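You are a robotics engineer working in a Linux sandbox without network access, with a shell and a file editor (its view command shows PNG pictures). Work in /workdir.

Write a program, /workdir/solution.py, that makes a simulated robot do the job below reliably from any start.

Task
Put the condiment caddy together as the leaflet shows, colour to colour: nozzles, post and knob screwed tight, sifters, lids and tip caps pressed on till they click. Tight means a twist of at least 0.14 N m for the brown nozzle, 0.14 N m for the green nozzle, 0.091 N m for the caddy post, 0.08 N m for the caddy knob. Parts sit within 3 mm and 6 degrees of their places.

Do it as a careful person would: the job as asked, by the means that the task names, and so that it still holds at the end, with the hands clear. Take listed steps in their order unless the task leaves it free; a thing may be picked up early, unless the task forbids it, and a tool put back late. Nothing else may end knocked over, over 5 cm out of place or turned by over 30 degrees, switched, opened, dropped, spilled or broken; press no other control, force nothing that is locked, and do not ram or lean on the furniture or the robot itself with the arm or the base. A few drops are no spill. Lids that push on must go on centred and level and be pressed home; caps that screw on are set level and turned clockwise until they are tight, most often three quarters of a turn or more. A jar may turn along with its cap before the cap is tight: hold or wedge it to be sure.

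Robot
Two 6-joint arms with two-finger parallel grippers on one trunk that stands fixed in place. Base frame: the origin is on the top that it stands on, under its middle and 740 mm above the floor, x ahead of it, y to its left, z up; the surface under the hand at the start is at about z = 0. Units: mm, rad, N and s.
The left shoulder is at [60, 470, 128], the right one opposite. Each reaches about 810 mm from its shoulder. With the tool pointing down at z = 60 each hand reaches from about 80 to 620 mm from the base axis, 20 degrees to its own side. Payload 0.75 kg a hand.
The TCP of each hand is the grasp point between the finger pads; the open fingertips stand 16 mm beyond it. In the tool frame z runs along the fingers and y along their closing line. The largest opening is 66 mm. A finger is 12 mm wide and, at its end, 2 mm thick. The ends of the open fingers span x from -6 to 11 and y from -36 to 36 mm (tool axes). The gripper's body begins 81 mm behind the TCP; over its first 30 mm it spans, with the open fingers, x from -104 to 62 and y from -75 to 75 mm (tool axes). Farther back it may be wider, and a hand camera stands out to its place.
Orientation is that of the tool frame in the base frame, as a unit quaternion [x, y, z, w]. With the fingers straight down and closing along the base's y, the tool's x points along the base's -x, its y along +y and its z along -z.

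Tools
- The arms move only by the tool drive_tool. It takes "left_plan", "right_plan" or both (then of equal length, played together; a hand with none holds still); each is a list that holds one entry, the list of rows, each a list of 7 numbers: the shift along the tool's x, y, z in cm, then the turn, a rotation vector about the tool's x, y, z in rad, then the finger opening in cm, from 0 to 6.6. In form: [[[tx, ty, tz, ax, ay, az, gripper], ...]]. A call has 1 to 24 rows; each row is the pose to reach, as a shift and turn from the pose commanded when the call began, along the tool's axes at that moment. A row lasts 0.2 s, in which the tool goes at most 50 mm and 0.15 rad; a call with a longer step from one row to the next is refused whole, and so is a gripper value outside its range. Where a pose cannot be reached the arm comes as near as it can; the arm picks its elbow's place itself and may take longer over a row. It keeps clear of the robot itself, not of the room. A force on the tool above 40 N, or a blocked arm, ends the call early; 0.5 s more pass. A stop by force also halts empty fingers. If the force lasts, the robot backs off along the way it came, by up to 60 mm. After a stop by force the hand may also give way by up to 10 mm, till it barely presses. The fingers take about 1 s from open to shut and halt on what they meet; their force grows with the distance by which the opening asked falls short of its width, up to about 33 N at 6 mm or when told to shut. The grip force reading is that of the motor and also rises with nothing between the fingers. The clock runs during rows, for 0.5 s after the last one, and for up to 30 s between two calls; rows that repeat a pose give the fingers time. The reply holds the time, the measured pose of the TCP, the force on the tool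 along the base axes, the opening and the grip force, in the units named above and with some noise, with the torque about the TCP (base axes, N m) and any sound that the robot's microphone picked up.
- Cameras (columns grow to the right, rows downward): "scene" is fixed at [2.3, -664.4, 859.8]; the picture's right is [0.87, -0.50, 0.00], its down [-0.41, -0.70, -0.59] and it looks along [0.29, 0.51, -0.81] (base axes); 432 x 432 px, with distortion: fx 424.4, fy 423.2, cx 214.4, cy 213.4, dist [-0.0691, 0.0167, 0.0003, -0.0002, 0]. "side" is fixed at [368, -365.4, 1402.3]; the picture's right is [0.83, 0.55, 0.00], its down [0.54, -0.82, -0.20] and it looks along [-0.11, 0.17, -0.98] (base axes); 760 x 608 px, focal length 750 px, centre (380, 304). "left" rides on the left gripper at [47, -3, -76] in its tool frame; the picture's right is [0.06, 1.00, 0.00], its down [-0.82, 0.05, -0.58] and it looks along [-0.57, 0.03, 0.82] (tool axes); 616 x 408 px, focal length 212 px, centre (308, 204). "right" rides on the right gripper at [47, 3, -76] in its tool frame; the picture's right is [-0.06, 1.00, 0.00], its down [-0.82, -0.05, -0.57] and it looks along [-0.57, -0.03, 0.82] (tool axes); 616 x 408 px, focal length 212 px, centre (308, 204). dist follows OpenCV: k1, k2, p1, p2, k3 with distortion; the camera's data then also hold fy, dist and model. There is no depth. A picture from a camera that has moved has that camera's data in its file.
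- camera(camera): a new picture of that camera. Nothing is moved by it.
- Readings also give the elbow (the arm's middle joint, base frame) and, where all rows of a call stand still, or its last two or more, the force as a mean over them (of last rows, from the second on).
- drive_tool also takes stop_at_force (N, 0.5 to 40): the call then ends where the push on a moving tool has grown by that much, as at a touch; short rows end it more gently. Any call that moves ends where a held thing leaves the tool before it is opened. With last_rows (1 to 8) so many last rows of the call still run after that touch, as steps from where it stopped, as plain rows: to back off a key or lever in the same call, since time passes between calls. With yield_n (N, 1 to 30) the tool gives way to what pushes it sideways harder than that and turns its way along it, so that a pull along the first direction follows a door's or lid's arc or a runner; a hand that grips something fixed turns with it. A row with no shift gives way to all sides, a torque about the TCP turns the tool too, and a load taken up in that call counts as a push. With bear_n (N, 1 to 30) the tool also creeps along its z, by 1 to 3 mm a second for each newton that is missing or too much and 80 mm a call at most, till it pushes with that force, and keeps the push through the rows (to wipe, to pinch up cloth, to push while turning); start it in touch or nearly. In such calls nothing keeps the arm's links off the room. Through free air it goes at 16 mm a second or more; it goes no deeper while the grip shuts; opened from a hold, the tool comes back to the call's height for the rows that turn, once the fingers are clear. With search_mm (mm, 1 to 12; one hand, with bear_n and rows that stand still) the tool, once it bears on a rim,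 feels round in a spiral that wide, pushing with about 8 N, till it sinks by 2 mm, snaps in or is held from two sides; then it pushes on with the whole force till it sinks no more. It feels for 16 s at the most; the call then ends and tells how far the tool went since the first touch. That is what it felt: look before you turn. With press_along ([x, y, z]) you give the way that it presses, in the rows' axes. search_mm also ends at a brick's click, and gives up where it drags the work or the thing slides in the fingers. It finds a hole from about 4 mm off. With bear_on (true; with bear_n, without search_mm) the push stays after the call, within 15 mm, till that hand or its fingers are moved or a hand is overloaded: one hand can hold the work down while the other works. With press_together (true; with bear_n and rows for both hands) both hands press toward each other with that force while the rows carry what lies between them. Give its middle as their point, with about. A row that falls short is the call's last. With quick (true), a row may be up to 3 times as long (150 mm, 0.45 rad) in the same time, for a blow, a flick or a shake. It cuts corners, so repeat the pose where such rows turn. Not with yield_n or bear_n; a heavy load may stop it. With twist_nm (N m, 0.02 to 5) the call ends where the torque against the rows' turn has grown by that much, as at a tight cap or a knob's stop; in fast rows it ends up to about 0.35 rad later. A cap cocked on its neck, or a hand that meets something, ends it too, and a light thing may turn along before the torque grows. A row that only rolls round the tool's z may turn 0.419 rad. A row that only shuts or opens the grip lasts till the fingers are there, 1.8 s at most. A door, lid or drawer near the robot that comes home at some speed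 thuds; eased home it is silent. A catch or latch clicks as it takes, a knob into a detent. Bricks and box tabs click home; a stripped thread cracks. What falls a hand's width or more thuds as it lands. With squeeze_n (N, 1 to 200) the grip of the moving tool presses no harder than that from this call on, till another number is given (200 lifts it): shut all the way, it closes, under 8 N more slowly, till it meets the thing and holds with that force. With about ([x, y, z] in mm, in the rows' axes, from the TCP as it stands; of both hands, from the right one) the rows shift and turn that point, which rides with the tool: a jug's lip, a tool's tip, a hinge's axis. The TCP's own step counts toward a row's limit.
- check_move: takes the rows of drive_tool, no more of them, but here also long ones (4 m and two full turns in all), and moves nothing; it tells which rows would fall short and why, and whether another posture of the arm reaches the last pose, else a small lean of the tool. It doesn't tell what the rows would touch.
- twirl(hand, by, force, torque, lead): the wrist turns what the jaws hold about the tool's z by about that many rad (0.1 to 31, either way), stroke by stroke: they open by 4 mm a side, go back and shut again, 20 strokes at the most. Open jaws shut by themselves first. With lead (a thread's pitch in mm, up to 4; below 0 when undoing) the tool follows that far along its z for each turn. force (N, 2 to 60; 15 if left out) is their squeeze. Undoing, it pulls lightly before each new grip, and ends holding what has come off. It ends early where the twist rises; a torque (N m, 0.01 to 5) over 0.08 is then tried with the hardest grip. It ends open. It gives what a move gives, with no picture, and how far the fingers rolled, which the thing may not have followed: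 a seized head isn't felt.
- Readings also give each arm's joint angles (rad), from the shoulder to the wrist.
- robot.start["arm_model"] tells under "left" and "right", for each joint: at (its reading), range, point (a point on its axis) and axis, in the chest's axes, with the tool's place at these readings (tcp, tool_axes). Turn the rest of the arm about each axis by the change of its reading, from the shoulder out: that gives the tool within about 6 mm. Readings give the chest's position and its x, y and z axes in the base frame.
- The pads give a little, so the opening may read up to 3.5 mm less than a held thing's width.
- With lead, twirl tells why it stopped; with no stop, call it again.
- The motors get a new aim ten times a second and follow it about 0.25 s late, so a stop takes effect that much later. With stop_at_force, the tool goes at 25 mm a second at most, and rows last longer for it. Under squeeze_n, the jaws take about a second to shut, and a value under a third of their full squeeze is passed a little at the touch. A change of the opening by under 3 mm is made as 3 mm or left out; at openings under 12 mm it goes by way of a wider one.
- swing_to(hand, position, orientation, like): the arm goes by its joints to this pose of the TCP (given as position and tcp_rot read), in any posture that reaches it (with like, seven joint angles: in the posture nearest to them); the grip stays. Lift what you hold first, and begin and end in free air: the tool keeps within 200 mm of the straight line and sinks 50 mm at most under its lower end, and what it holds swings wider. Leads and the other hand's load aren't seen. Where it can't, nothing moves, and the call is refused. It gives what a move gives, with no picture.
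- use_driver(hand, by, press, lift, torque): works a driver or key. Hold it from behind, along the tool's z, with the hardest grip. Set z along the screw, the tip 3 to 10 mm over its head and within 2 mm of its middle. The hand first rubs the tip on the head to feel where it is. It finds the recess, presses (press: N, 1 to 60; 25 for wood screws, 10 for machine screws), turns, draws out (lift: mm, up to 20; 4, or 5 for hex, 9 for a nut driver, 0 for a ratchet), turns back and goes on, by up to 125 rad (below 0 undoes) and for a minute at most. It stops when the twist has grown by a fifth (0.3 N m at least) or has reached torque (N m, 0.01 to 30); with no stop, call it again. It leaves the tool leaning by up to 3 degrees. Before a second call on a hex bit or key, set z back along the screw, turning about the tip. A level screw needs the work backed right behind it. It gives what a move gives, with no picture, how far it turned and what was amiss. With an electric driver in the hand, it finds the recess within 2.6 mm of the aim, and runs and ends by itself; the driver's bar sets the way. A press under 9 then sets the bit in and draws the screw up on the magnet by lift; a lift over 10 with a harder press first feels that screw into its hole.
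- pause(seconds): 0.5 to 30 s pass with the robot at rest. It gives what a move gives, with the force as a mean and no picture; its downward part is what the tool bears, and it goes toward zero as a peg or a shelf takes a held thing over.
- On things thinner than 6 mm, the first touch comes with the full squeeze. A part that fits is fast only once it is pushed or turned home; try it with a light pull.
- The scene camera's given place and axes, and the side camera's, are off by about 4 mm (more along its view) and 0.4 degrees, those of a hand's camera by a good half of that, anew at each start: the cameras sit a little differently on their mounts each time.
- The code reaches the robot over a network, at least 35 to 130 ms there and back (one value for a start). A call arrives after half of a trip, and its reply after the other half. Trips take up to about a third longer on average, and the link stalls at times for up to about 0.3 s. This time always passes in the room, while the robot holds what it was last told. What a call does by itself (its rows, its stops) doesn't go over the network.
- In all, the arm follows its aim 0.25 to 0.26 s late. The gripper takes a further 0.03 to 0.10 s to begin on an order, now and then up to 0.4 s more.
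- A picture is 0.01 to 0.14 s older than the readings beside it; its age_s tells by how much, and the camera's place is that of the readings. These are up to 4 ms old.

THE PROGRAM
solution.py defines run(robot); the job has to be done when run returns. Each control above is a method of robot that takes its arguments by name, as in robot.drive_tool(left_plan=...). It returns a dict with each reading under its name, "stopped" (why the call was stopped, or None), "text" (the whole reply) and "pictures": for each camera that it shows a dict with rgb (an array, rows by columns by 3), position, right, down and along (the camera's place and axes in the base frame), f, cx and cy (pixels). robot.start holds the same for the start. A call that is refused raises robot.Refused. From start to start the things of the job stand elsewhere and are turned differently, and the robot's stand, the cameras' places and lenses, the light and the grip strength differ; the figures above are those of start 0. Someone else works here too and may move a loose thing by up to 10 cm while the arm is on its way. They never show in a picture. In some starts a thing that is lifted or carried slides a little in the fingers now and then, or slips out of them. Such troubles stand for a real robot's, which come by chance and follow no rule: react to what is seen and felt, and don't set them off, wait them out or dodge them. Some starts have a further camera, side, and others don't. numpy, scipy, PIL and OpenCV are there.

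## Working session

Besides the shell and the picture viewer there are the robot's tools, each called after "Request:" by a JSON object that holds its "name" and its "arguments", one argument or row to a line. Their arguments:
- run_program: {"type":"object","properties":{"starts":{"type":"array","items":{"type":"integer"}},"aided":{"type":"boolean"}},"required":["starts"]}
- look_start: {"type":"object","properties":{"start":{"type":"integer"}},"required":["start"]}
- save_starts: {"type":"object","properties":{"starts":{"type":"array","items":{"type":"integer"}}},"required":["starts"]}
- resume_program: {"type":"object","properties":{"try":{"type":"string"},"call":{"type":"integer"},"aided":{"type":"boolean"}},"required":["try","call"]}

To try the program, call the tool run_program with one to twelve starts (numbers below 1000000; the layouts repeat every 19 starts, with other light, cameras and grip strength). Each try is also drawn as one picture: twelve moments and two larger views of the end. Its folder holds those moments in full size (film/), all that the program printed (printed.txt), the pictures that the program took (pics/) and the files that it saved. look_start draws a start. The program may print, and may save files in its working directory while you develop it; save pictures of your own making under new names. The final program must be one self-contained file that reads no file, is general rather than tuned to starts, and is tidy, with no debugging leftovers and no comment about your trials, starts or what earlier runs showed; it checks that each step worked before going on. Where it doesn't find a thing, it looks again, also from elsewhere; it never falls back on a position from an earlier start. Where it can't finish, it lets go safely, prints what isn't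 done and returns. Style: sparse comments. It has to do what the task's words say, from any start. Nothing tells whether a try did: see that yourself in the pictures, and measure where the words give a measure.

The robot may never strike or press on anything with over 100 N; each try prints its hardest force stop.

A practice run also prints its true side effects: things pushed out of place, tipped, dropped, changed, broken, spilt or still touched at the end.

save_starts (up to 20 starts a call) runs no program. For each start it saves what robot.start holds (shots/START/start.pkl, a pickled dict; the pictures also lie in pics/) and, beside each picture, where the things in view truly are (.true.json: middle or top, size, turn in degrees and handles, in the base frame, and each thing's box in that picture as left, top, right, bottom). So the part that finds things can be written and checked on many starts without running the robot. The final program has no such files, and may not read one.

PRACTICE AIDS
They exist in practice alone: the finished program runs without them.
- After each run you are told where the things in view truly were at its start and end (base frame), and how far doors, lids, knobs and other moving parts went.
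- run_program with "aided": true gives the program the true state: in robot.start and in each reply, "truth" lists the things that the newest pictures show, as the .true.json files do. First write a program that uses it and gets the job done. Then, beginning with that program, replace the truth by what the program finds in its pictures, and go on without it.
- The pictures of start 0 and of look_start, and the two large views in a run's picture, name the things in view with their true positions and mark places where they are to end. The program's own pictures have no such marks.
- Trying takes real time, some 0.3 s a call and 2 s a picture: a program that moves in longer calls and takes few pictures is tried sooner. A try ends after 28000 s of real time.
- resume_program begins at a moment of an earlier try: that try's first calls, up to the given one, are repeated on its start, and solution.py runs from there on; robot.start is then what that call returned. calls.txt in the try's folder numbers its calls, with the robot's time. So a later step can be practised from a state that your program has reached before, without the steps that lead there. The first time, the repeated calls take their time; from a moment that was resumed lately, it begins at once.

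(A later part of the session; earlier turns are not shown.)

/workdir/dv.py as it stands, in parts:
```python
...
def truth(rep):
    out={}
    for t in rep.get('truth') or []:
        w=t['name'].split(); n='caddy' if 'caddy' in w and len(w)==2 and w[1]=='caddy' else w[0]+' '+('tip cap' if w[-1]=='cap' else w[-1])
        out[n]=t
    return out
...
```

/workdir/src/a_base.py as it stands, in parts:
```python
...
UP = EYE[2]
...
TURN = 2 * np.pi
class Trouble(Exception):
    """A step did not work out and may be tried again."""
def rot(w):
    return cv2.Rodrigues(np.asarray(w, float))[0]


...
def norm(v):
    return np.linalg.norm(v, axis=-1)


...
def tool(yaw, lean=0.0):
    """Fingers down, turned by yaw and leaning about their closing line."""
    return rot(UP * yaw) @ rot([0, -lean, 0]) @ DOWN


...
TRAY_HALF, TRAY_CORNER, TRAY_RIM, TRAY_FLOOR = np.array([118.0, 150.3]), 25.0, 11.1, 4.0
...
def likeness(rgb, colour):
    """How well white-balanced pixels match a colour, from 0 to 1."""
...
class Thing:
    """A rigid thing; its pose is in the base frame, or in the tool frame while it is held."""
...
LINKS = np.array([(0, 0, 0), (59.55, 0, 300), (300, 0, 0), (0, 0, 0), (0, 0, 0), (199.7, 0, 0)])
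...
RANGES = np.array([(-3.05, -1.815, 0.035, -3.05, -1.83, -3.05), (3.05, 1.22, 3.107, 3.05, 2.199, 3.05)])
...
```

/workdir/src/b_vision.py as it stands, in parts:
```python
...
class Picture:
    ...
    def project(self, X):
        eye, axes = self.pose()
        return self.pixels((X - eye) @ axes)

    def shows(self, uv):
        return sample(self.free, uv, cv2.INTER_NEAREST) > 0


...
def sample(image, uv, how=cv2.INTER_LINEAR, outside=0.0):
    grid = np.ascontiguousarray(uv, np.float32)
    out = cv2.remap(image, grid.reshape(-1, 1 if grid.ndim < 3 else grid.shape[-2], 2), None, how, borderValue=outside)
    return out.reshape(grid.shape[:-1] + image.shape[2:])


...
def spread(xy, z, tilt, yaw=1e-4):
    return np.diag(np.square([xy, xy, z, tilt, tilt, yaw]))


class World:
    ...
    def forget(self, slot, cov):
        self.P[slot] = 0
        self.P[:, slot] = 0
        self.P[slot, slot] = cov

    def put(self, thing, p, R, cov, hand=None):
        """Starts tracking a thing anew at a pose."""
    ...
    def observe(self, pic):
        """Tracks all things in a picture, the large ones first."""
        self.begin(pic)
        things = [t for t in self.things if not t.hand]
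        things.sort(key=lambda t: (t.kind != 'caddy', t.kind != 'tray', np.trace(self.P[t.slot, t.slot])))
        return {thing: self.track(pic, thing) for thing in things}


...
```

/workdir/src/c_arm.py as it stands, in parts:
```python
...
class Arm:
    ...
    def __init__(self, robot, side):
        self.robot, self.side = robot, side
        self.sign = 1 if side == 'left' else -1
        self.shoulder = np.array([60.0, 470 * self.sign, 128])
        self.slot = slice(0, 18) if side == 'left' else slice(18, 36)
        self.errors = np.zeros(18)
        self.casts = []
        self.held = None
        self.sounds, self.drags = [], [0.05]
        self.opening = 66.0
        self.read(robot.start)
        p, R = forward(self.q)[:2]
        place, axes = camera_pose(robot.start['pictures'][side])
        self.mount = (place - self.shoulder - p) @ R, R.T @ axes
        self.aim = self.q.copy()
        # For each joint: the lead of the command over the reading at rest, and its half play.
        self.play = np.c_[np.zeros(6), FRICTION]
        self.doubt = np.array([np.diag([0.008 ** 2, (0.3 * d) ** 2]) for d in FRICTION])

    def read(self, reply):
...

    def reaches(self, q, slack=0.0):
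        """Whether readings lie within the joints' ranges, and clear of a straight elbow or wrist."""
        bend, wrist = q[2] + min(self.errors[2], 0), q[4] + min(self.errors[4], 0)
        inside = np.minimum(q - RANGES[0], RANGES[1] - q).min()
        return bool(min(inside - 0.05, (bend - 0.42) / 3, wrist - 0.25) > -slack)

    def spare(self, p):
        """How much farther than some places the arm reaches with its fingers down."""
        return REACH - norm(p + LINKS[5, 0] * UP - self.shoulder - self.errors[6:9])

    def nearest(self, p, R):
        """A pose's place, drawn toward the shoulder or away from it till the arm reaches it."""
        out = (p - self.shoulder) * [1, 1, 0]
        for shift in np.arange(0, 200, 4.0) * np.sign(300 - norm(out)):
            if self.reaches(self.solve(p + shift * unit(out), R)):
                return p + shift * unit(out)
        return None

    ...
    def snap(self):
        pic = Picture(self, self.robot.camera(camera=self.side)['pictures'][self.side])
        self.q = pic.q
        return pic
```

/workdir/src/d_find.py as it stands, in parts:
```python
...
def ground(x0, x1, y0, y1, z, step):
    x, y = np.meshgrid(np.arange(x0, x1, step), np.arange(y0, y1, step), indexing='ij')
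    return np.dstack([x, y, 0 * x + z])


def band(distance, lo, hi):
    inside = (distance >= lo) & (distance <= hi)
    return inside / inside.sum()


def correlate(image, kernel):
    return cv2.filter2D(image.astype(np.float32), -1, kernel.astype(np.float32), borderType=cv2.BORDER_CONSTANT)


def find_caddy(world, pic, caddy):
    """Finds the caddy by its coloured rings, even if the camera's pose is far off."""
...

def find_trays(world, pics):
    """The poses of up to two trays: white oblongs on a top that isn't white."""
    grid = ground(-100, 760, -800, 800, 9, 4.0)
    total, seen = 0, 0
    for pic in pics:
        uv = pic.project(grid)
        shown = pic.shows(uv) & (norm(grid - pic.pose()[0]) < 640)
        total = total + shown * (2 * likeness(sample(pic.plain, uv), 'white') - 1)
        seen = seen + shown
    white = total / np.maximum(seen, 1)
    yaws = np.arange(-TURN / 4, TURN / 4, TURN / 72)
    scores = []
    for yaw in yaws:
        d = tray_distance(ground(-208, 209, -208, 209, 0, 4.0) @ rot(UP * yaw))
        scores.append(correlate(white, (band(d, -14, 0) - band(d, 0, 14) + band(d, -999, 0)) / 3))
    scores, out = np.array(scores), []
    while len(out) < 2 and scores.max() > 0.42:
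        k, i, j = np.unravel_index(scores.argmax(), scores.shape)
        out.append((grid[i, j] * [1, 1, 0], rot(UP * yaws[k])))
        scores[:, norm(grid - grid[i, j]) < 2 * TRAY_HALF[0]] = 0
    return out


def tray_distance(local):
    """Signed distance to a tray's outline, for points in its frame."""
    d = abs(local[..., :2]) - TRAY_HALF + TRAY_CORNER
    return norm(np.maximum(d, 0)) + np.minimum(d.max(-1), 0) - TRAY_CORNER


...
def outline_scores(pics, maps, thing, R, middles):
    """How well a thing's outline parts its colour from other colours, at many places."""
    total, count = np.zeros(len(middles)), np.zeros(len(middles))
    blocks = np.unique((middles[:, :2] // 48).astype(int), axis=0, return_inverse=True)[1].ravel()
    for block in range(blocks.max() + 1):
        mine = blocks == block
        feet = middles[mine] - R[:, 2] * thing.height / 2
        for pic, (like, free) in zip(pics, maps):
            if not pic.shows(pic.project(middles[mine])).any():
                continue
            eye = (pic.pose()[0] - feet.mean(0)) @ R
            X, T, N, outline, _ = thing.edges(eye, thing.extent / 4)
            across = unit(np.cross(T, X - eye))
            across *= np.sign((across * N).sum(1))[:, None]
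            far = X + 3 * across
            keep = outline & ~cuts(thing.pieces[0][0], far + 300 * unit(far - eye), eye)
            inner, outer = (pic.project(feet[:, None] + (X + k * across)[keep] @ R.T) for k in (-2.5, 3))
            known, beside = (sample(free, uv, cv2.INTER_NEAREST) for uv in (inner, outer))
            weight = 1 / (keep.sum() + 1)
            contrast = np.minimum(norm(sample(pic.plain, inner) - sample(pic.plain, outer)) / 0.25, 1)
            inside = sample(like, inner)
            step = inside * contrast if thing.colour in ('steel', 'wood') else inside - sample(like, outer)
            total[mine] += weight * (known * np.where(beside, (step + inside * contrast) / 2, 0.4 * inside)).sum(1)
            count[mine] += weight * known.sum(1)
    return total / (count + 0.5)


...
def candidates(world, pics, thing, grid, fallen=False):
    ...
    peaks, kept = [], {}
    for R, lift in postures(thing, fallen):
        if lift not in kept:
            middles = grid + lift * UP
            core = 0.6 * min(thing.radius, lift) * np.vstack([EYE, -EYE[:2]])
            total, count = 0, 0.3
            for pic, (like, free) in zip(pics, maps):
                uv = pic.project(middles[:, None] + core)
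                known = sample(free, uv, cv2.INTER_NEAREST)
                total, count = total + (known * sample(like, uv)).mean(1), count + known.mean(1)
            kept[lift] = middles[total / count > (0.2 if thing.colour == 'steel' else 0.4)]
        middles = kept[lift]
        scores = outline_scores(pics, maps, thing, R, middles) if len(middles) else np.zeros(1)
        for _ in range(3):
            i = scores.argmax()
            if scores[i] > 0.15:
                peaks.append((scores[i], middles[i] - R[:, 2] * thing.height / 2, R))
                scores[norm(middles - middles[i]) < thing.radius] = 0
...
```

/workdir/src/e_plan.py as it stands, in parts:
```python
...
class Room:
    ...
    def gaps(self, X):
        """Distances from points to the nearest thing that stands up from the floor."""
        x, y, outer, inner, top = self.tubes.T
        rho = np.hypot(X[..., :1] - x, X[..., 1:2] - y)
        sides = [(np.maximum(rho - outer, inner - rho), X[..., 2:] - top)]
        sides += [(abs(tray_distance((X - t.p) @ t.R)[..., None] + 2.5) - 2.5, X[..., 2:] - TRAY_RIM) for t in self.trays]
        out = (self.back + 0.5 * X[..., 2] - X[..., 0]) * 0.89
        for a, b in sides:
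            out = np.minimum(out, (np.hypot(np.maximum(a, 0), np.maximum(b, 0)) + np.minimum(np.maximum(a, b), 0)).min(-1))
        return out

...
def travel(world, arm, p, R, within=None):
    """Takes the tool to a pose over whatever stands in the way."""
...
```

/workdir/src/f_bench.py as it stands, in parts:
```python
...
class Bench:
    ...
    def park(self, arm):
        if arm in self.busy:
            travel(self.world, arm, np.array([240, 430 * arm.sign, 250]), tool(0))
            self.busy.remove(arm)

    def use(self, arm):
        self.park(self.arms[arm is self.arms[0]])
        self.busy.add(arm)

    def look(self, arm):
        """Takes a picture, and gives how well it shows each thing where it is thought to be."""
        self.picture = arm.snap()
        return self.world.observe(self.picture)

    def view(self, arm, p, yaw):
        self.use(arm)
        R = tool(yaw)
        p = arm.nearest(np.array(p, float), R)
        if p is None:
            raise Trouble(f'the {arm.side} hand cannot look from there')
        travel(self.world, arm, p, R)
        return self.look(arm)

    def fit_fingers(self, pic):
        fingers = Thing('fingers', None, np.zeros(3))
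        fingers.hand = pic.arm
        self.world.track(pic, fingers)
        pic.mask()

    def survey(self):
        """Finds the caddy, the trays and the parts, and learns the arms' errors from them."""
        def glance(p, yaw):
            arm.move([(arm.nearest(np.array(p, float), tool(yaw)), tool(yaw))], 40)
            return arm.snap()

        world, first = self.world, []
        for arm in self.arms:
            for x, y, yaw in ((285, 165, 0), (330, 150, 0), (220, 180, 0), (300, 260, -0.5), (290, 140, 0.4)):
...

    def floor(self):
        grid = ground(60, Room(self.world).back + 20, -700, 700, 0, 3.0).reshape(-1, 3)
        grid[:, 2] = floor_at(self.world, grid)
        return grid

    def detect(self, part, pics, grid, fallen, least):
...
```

View /workdir/v/a.png

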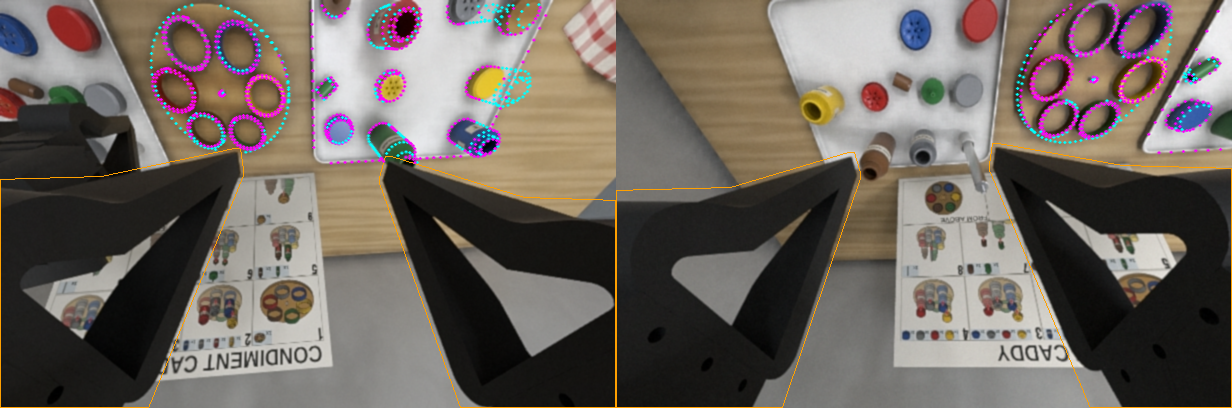

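```bash
cd /workdir; cat > ed.py <<'E'
def sub(path, old, new, count=1):
    path={'a':'src/a_base.py','b':'src/b_vision.py','c':'src/c_arm.py','d':'src/d_find.py','e':'src/e_plan.py','f':'src/f_bench.py','g':'src/g_job.py'}.get(path,path)
    s=open(path).read(); assert old in s,(path,old); open(path,'w').write(s.replace(old,new,count))
def cut(path, start, end, new):
    path={'a':'src/a_base.py','b':'src/b_vision.py','c':'src/c_arm.py','d':'src/d_find.py','e':'src/e_plan.py','f':'src/f_bench.py','g':'src/g_job.py'}.get(path,path)
    s=open(path).read(); i=s.index(start); j=s.index(end,i) if end else len(s); open(path,'w').write(s[:i]+new+s[j:])
E
python - <<'E'
from ed import *
sub('c',"        self.held = None\n","        self.held = None\n        self.wall = -600.0\n")
cut('c',"    def reaches(self","    def spare(self",'''    def reaches(self, q, slack=0.0):
        """Whether readings lie within the joints' ranges, clear of a straight elbow or wrist and of the wall."""
        bend, wrist = q[2] + min(self.errors[2], 0), q[4] + min(self.errors[4], 0)
        inside = np.minimum(q - RANGES[0], RANGES[1] - q).min()
        elbow = self.shoulder[1] + (LINKS[1] @ [np.cos(q[1]), 0, np.sin(q[1])]) * np.sin(q[0])
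        return bool(min(inside - 0.05, (bend - 0.42) / 3, wrist - 0.25, (elbow - self.wall - 110) / 200) > -slack)

''')
sub('e',"""        out = (self.back + 0.5 * X[..., 2] - X[..., 0]) * 0.89
""","""        out = np.minimum((self.back + 0.5 * X[..., 2] - X[..., 0]) * 0.89, X[..., 1] - self.world.arms[1].wall)
""")
cut('d',"def find_trays(","def tray_distance(",'''def find_tray(pics, sign):
    """The pose of a tray on one side: a white oblong on a top that isn't white."""
    grid = ground(-100, 760, -800, 800, 9, 4.0)
    total, seen = 0, 0
    for pic in pics:
        uv = pic.project(grid)
        rgb = sample(pic.plain, uv)
        shown = pic.shows(uv) & (norm(grid - pic.pose()[0]) < 640) & (rgb.max(2) > 0.25)
        total = total + shown * (2 * likeness(rgb, 'white') - 1)
        seen = seen + shown
    white = total / np.maximum(seen, 1)
    best = 0.42, None
    for yaw in np.arange(-TURN / 4, TURN / 4, TURN / 72):
        d = tray_distance(ground(-208, 209, -208, 209, 0, 4.0) @ rot(UP * yaw))
        scores = correlate(white, (band(d, -14, 0) - band(d, 0, 14) + band(d, -999, 0)) / 3)
        scores[(sign * grid[..., 1] < 0) | (grid[..., 0] > 480)] = 0
        if scores.max() > best[0]:
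            best = scores.max(), (grid.reshape(-1, 3)[scores.argmax()] * [1, 1, 0], rot(UP * yaw))
    return best[1]


''')
sub('d',"            if not pic.shows(pic.project(middles[mine])).any():\n","            if norm(pic.pose()[0] - feet.mean(0)) > 480 or not pic.shows(pic.project(middles[mine])).any():\n")
sub('d',"""                known = sample(free, uv, cv2.INTER_NEAREST)
                total, count""","""                known = sample(free, uv, cv2.INTER_NEAREST) * (norm(middles - pic.pose()[0]) < 480)[:, None]
                total, count""")
sub('f',"np.array([240, 430 * arm.sign, 250])","np.array([320, 440 * arm.sign, 250])")
cut('f',"    def view(self","    def fit_fingers",'''    def view(self, arm, p, yaw):
        self.use(arm)
        R = tool(yaw)
        p = arm.nearest(np.array(p, float), R)
        if p is None:
            raise Trouble(f'the {arm.side} hand cannot look from there')
        travel(self.world, arm, p, R)
        return self.look(arm)

''')
cut('f',"    def survey(self","    def floor(self",'''    def scan(self, arm):
        """Looks over one side of the table, and gives the pictures."""
        world, tray = self.world, None
        for x, y, yaw in ((285, 165, 0), (330, 80, 0), (200, 100, 0), (300, 260, -0.5), (290, 20, 0.4)):
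            self.use(arm)
            travel(world, arm, arm.nearest(np.array([x, arm.sign * y, 290]), tool(arm.sign * yaw)), tool(arm.sign * yaw))
            pics = [arm.snap()]
            self.fit_fingers(pics[0])
            if find_caddy(world, pics[0], self.caddy):
                break
        else:
            raise Trouble('the caddy was not found')
        for dx, dy, yaw in ((-75, 15, 0), (-20, 20, -0.9), (45, -45, 0), (20, 55, 0.9)):
            middle = tray.p if tray else self.caddy.p + [0, arm.sign * 275, 0]
            self.view(arm, middle + [dx, arm.sign * dy, 255], arm.sign * yaw)
            pics.append(self.picture)
            pose = None if tray else find_tray(pics, arm.sign)
            if pose:
                tray = Thing('tray', 'white')
                world.put(tray, *pose, spread(10, 0.05, 3e-4, 0.05))
                for pic in pics:
                    world.observe(pic)
        if tray and arm.side == 'right':
            arm.wall = tray.p[1] - WALL
        return pics

    def survey(self):
        """Finds the caddy, the trays and the parts, and learns the arms' errors from them."""
        world = self.world
        scans = [self.scan(arm) for arm in self.arms]
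        pics = scans[0] + scans[1]
        # Once more, now that the filter is linearised near the truth.
        for thing in world.things:
            world.forget(thing.slot, spread(20, 0.05, 3e-4, 0.03))
        for arm, scan in zip(self.arms, scans):
            world.forget(arm.slot, world.ARM)
            self.fit_fingers(scan[0])
        for pic in pics:
            world.observe(pic)
        grid = self.floor()
        # Clear finds come first, and of those the tall parts, since they hide others.
        order = ('cruet', 'shaker', 'nozzle', 'knob', 'sifter', 'lid', 'tip cap', 'post')
        for least, part in product((0.58, 0.42), sorted(self.parts, key=lambda t: order.index(t.kind))):
            if part not in world.things:
                self.detect(part, pics, grid[grid[:, 2] == TRAY_FLOOR], False, least)
        for pic in pics:
            world.observe(pic)

''')
sub('f',"YAWS = ","# The wall at the table's right end stands this far from the middle of the right tray.\nWALL = 385\nYAWS = ")
E
./build.sh; sed -n '/=== install yellow lid/,$p' runs/022_start15/log.txt | cut -c1-200 | sed -n '58,125p'
```

```text
 163  194.4     r 4 [151.5 -63.1  20.7] tilt [-0.1  0.2] q6 1.37 F [0.4 0.5 1.6] T -0.03 w 55.4 
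 164  195.2     r 1 [152.4 -62.5  21.4] tilt [-0.1 -0. ] q6 1.37 F [-1.2 -3.   0.6] T -0.03 w 55.4 
 165  196.0     r 1 [153.2 -60.   21.6] tilt [-0.   0.4] q6 1.37 F [-1.3 -1.6 -0.2] T 0.02 w 55.4 
 166  196.9     r 1 [152.9 -62.6  20.1] tilt [ 0.1 -0. ] q6 1.37 F [0.  2.  0.9] T -0.01 w 55.4 
 167  198.6     r 2 [152.7 -64.7  18.7] tilt [-0.  -0.5] q6 1.37 F [-0.4  0.4  2.8] T 0.0 w 41.2 
 168  200.0   r 4 [152.7 -64.2  40.2] tilt [ 0.  -0.6] q6 1.37 F [ 0.8  0.2 -2.4] T 0.01 w 41.2 
 168  200.0   > inspect right True
 169  200.0     LOOK {'caddy': 0.73}
 169  200.0     in hand yellow lid 0.87 [ 2.1  0.  18.3] -> [ 2.6  0.  18.3] axis [ 0.1 -0. ] -> [-0.1 -0. ]
 169  200.0 > insert right yellow lid
 170  203.4   r 13 [ 312.5 -200.4  136.4] tilt [-0.5  0.8] q6 0.82 F [-2.  -2.7 -1.3] T -0.02 w 41.2 
 170  203.4   > inspect right
 171  203.4     LOOK {'caddy': 0.75, 'brown nozzle': 0.69, 'yellow shaker': 0.65, 'grey lid': 0.87, 'red lid': 0.85, 'grey sifter': 0.88, 'yellow sifter': 0.7, 'blue sifter': 0.86, 'green nozzle': 0.8
 172  204.9   r 3 [ 313.9 -202.8  113.8] tilt [-0.   0.3] q6 0.82 F [-0.1  0.6  1.5] T -0.05 w 41.2 
 173  205.7   r 1 [ 315.  -204.   112.9] tilt [ 0.3 -0.1] q6 0.82 F [0.1 0.1 0.3] T 0.03 w 41.2 
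 173  205.7   > inspect right
 174  205.7     LOOK {'caddy': 0.77, 'brown nozzle': 0.43, 'yellow shaker': 0.57, 'grey lid': 0.88, 'red lid': 0.83, 'yellow sifter': 0.7, 'blue sifter': 0.83, 'green nozzle': 0.87, 'red sifter': 0.83
 175  206.9   r 1 [ 314.1 -203.4  109.1] tilt [-0.2 -0.2] q6 0.83 F [-0.3  0.8  1. ] T 0.0 w 41.2 
 176  207.7   r 1 [ 314.2 -203.7  109.6] tilt [-0.  -0.2] q6 0.83 F [ 2.7  3.  -0.2] T -0.01 w 41.2 
 177  208.4   r 1 [ 315.9 -203.3  111.6] tilt [0.4 0.1] q6 0.83 F [-0.1 -0.7 -1.8] T 0.03 w 41.2 
 178  209.2   r 1 [ 315.4 -202.6  109.7] tilt [-0.   0.1] q6 0.83 F [0.1 0.3 0.7] T -0.04 w 41.2 
 179  210.0   r 1 [ 314.8 -203.7  109.2] tilt [-0.  -0.1] q6 0.83 F [2.1 2.6 0.7] T -0.04 w 41.2 
 179  210.0   > lower right  ..
 180  211.0     r 2 [ 315.1 -203.2  106.1] tilt [ 0.1 -0.1] q6 0.83 F [ 0.4 -0.4  0.8] T -0.05 w 41.2 
 181  212.0     r 2 [ 315.4 -202.8  103.6] tilt [ 0.1 -0. ] q6 0.83 F [0.7 0.3 1. ] T -0.05 w 41.2 
 182  213.0     r 2 [ 314.8 -203.3  101.2] tilt [ 0.1 -0. ] q6 0.83 F [0.4 0.  2.3] T -0.04 w 41.2 
 183  214.3     r 3 [ 315.  -203.    97.8] tilt [ 0.2 -0. ] q6 0.83 F [ 1.4 -0.3  3.2] T -0.03 w 41.2 
 184  215.3     r 2 [ 315.2 -202.9   97.5] tilt [0.1 0.1] q6 0.82 F [-0.7  0.4  6.7] T -0.04 w 41.2 
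 184  215.3   = lower 3.27
 184  215.3 > click right yellow lid
 185  216.4   r 3 [ 315.1 -203.2   97.2] tilt [0.1 0.1] q6 0.81 F [0.9 1.3 9.8] T -0.01 w 41.2 
 186  217.6   r 3 [ 314.8 -203.7   96.4] tilt [ 0.2 -0. ] q6 0.82 F [ 0.6  0.8 11.8] T -0.04 w 41.2  heard: snap
 187  218.9   r 3 [ 314.8 -203.8   96.2] tilt [ 0. -0.] q6 0.81 F [ 0.8  1.5 16.8] T 0.01 w 41.2 
 188  219.9 r 2 [ 314.1 -204.4   96.6] tilt [ 0.  -0.3] q6 0.82 F [-1.9 -1.6 -1.6] T 0.02 w 41.2 
 189  221.1 r 2 [ 314.  -204.    96.8] tilt [ 0.  -0.2] q6 0.81 F [-0.8 -1.  -0.2] T -0.05 w 51.2 
 189  221.1 > withdraw right yellow lid
 190  222.9   r 6 [ 313.8 -204.3  145.9] tilt [ 0.  -0.1] q6 0.82 F [-0.1 -0.1 -2. ] T 0.02 w 51.2 
 191  222.9   LOOK {'caddy': 0.76, 'brown nozzle': 0.69, 'grey lid': 0.86, 'red lid': 0.83, 'grey sifter': 0.89, 'blue sifter': 0.85, 'green nozzle': 0.91, 'red sifter': 0.84, 'brown tip cap': 0.89, '
 191  222.9 yellow lid seated; calls 124-191 t 223 off [-0.1 -0.1  0.2]
 191  222.9 > park left
 191  222.9 > park right
 192  225.3   r 8 [ 238.5 -430.7  250.4] tilt [0.4 0.8] q6 0.21 F [-0.6  0.9 -1.7] T -0.03 w 51.2 
```

```bash
cd /workdir && ls && wc -l src/*.py && cat solution.py && cat build.sh && cat ed.py && cat dev.py
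```

```text
G.pkl
P0.pkl
P1.pkl
T0.pkl
__pycache__
build.sh
col.pkl
common.py
core.py
dev.py
dev0.py
dj.py
dv.py
ed.py
ex.py
exp008.py
geo.py
kin.py
mont.py
pics
runs
shots
solution.py
src
start0
t1.py
t10.py
t11.py
t12.py
t13.py
t14.py
t15.py
t16.py
t17.py
t18.py
t2.py
t3.py
t4.py
t5.py
t6.py
t7.py
t8.py
t9.py
v
  247 src/a_base.py
  307 src/b_vision.py
  201 src/c_arm.py
  205 src/d_find.py
  109 src/e_plan.py
  365 src/f_bench.py
  307 src/g_job.py
 1741 total
import sys, os; sys.path.insert(0,'/workdir')
import dev
def caps(J):
    for t in J.parts:
        if t.kind=='tip cap':
            print(t.name,t.R[:,2])
            def f():
                arm=J.fetch(t); print('fetched',t.name); J.set_down(arm); t.R=t.R
            J.attempt(f,2)
            if t in J.world.things:
                pass
def run(robot):
    s=int(os.getcwd().split('start')[-1])
    if s==7: dev.go(robot,only=caps)
    else: dev.go(robot,only=['yellow shaker','yellow sifter','yellow lid'])
#!/bin/bash
cd /workdir; cat src/[a-z]_*.py > core.py
def sub(path, old, new, count=1):
    path={'a':'src/a_base.py','b':'src/b_vision.py','c':'src/c_arm.py','d':'src/d_find.py','e':'src/e_plan.py','f':'src/f_bench.py','g':'src/g_job.py'}.get(path,path)
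    s=open(path).read(); assert old in s,(path,old); open(path,'w').write(s.replace(old,new,count))
def cut(path, start, end, new):
    path={'a':'src/a_base.py','b':'src/b_vision.py','c':'src/c_arm.py','d':'src/d_find.py','e':'src/e_plan.py','f':'src/f_bench.py','g':'src/g_job.py'}.get(path,path)
    s=open(path).read(); i=s.index(start); j=s.index(end,i) if end else len(s); open(path,'w').write(s[:i]+new+s[j:])
# development harness: logs and checkpoints round core
import sys, os, pickle, time, traceback, functools
sys.path.insert(0,'/workdir')
import numpy as np, cv2
import core
from core import *
from dv import overlay, truth
from dev0 import Log
class Count(Log):
    def __init__(s,robot):
        s.truth={}; super().__init__(robot); s.n=0
    def _put(s,name,kw,rep):
        s.__dict__['n']=s.__dict__.get('n',-1)+1; s.truth.update(truth(rep)); s.t=rep.get('t',s.__dict__.get('t',0)); super()._put(name,kw,rep)
G={'depth':0}
def log(*a):
    G['f'].write(f"{G['robot'].n:4d} {G['robot'].t:6.1f} "+'  '*G['depth']+' '.join(str(x) for x in a)+'\n'); G['f'].flush()
def save(J,name):
    r=J.arms[0].robot; pic=J.__dict__.pop('picture',None); reps=[a.reply for a in J.arms]
    for a in J.arms: a.robot=None; a.reply={k:v for k,v in a.reply.items() if k!='pictures'}
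    os.makedirs('ck',exist_ok=True); pickle.dump(J,open(f'ck/{r.n:04d} {name}.ck','wb'))
    for a,rep in zip(J.arms,reps): a.robot=r; a.reply=rep
    J.picture=pic
def extra(rep):
    return [l for l in rep['text'].split('\n') if l and not l.startswith(('left_','right_','chest','t:','left joints','right joints','truth'))]
def brief(x):
    if isinstance(x,Thing): return x.name
    if isinstance(x,Arm): return x.side
    if isinstance(x,Grip): return f'Grip({x.arm.side},{x.part.name},yaw {x.yaw:.2f},lean {x.lean:.2f},open {x.opening})'
    if isinstance(x,np.ndarray): return str(x.round(1)) if x.size<8 else '..'
    if isinstance(x,(float,np.floating)): return f'{x:.2f}'
    if isinstance(x,(list,tuple)): return '['+','.join(brief(y) for y in x[:5])+']'
    if isinstance(x,(int,bool,np.bool_,str)): return str(x)
    return ''
def trace(cls,name):
    f=getattr(cls,name)
    def g(self,*a,**k):
        log('>',name,*[brief(x) for x in a]); G['depth']+=1
        try: r=f(self,*a,**k)
        except Trouble as e: log('TROUBLE',e); raise
        finally: G['depth']-=1
        if brief(r): log('=',name,brief(r))
        return r
    setattr(cls,name,g)
def hook():
    for n in 'park search detect plan_grip grasp take inspect lower withdraw set_down'.split(): trace(Bench,n)
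    for n in 'bring_near refind_caddy insert bear_on click regrip tighten screw recover'.split(): trace(Job,n)
    send=Arm.send
    def send2(a,aims,**k):
        r=send(a,aims,**k); p,R=a.pose(); h=a.held
        log(a.side[0],len(aims),p.round(1),'tilt',np.degrees(R[:2,2]).round(1),'q6 %.2f'%a.q[5],'F',a.force.round(1),'T',a.twist,'w',a.width,k or '',*extra(a.reply)); return r
    Arm.send=send2
    look=Bench.look
    def look2(J,arm):
        snap=arm.snap; 
        def s2():
            pic=snap(); del arm.snap; save(J,'look'); return pic
        arm.snap=s2
        Q=look(J,arm); log('LOOK',{t.name:round(float(q),2) for t,q in Q.items() if q is not None and t.kind!='tray'})
        os.makedirs('ov',exist_ok=True); cv2.imwrite(f"ov/{G['robot'].n:04d}.jpg",overlay(J.world,J.picture,2),[1,88]); return Q
    Bench.look=look2
    track=World.track
    def track2(W,pic,t):
        p0,R0=t.p,t.R; q=track(W,pic,t)
        if t.hand and t.pieces: log('in hand',t.name,q and round(float(q),2),p0.round(1),'->',t.p.round(1),'axis',np.degrees(R0[:2,2]).round(1),'->',np.degrees(t.R[:2,2]).round(1))
        return q
    World.track=track2
    install=Job.install
    def install2(J,part):
        save(J,'install '+part.name); log('=== install',part.name); n=G['robot'].n
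        install(J,part)
        s=f'{part.name} seated; calls {n}-{G["robot"].n} t {G["robot"].t:.0f} off {(part.p-part.seat()).round(1)}'; log(s); print(s)
    Job.install=install2
    survey=Bench.survey
    def survey2(J):
        survey(J); save(J,'survey'); T=G['robot'].truth
        log('errors',[np.degrees(a.errors[:6]).round(1) for a in J.arms])
        for t in J.world.things: log(t.name,t.middle().round(1),t.R[:,2].round(2),T.get(t.name,{}).get('centre',''))
        print('missing after survey',[t.name for t in J.parts if t not in J.world.things])
    Bench.survey=survey2
def go(robot,ck=None,only=None,last=None):
    robot=Count(robot); G['robot']=robot; G['f']=open('log.txt','w'); hook()
    try:
        if ck is None and only is None: return core.run(robot)
        if ck:
            J=pickle.load(open(ck,'rb')); robot.n=int(os.path.basename(ck)[:4])
            for a in J.arms: a.robot=robot
            for t in J.parts:
                t.spec=KINDS[t.kind]; t.pieces=[(PROFILES[t.kind],np.zeros(3),t.colour)]; t.offset[2]=t.spec.seat
        else:
            J=Job(robot); J.survey(); J.attempt(J.bring_near,3)
        if callable(only): return only(J)
        for part in J.parts:
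            if not part.seated and (only is None or part.name in only or part.kind in only) and (part.base is J.caddy or part.base.seated): J.attempt(partial(J.install,part),7)
        J.finish()
    except Exception: traceback.print_exc(file=sys.stdout)
    finally: print('cpu',round(time.process_time()))
```

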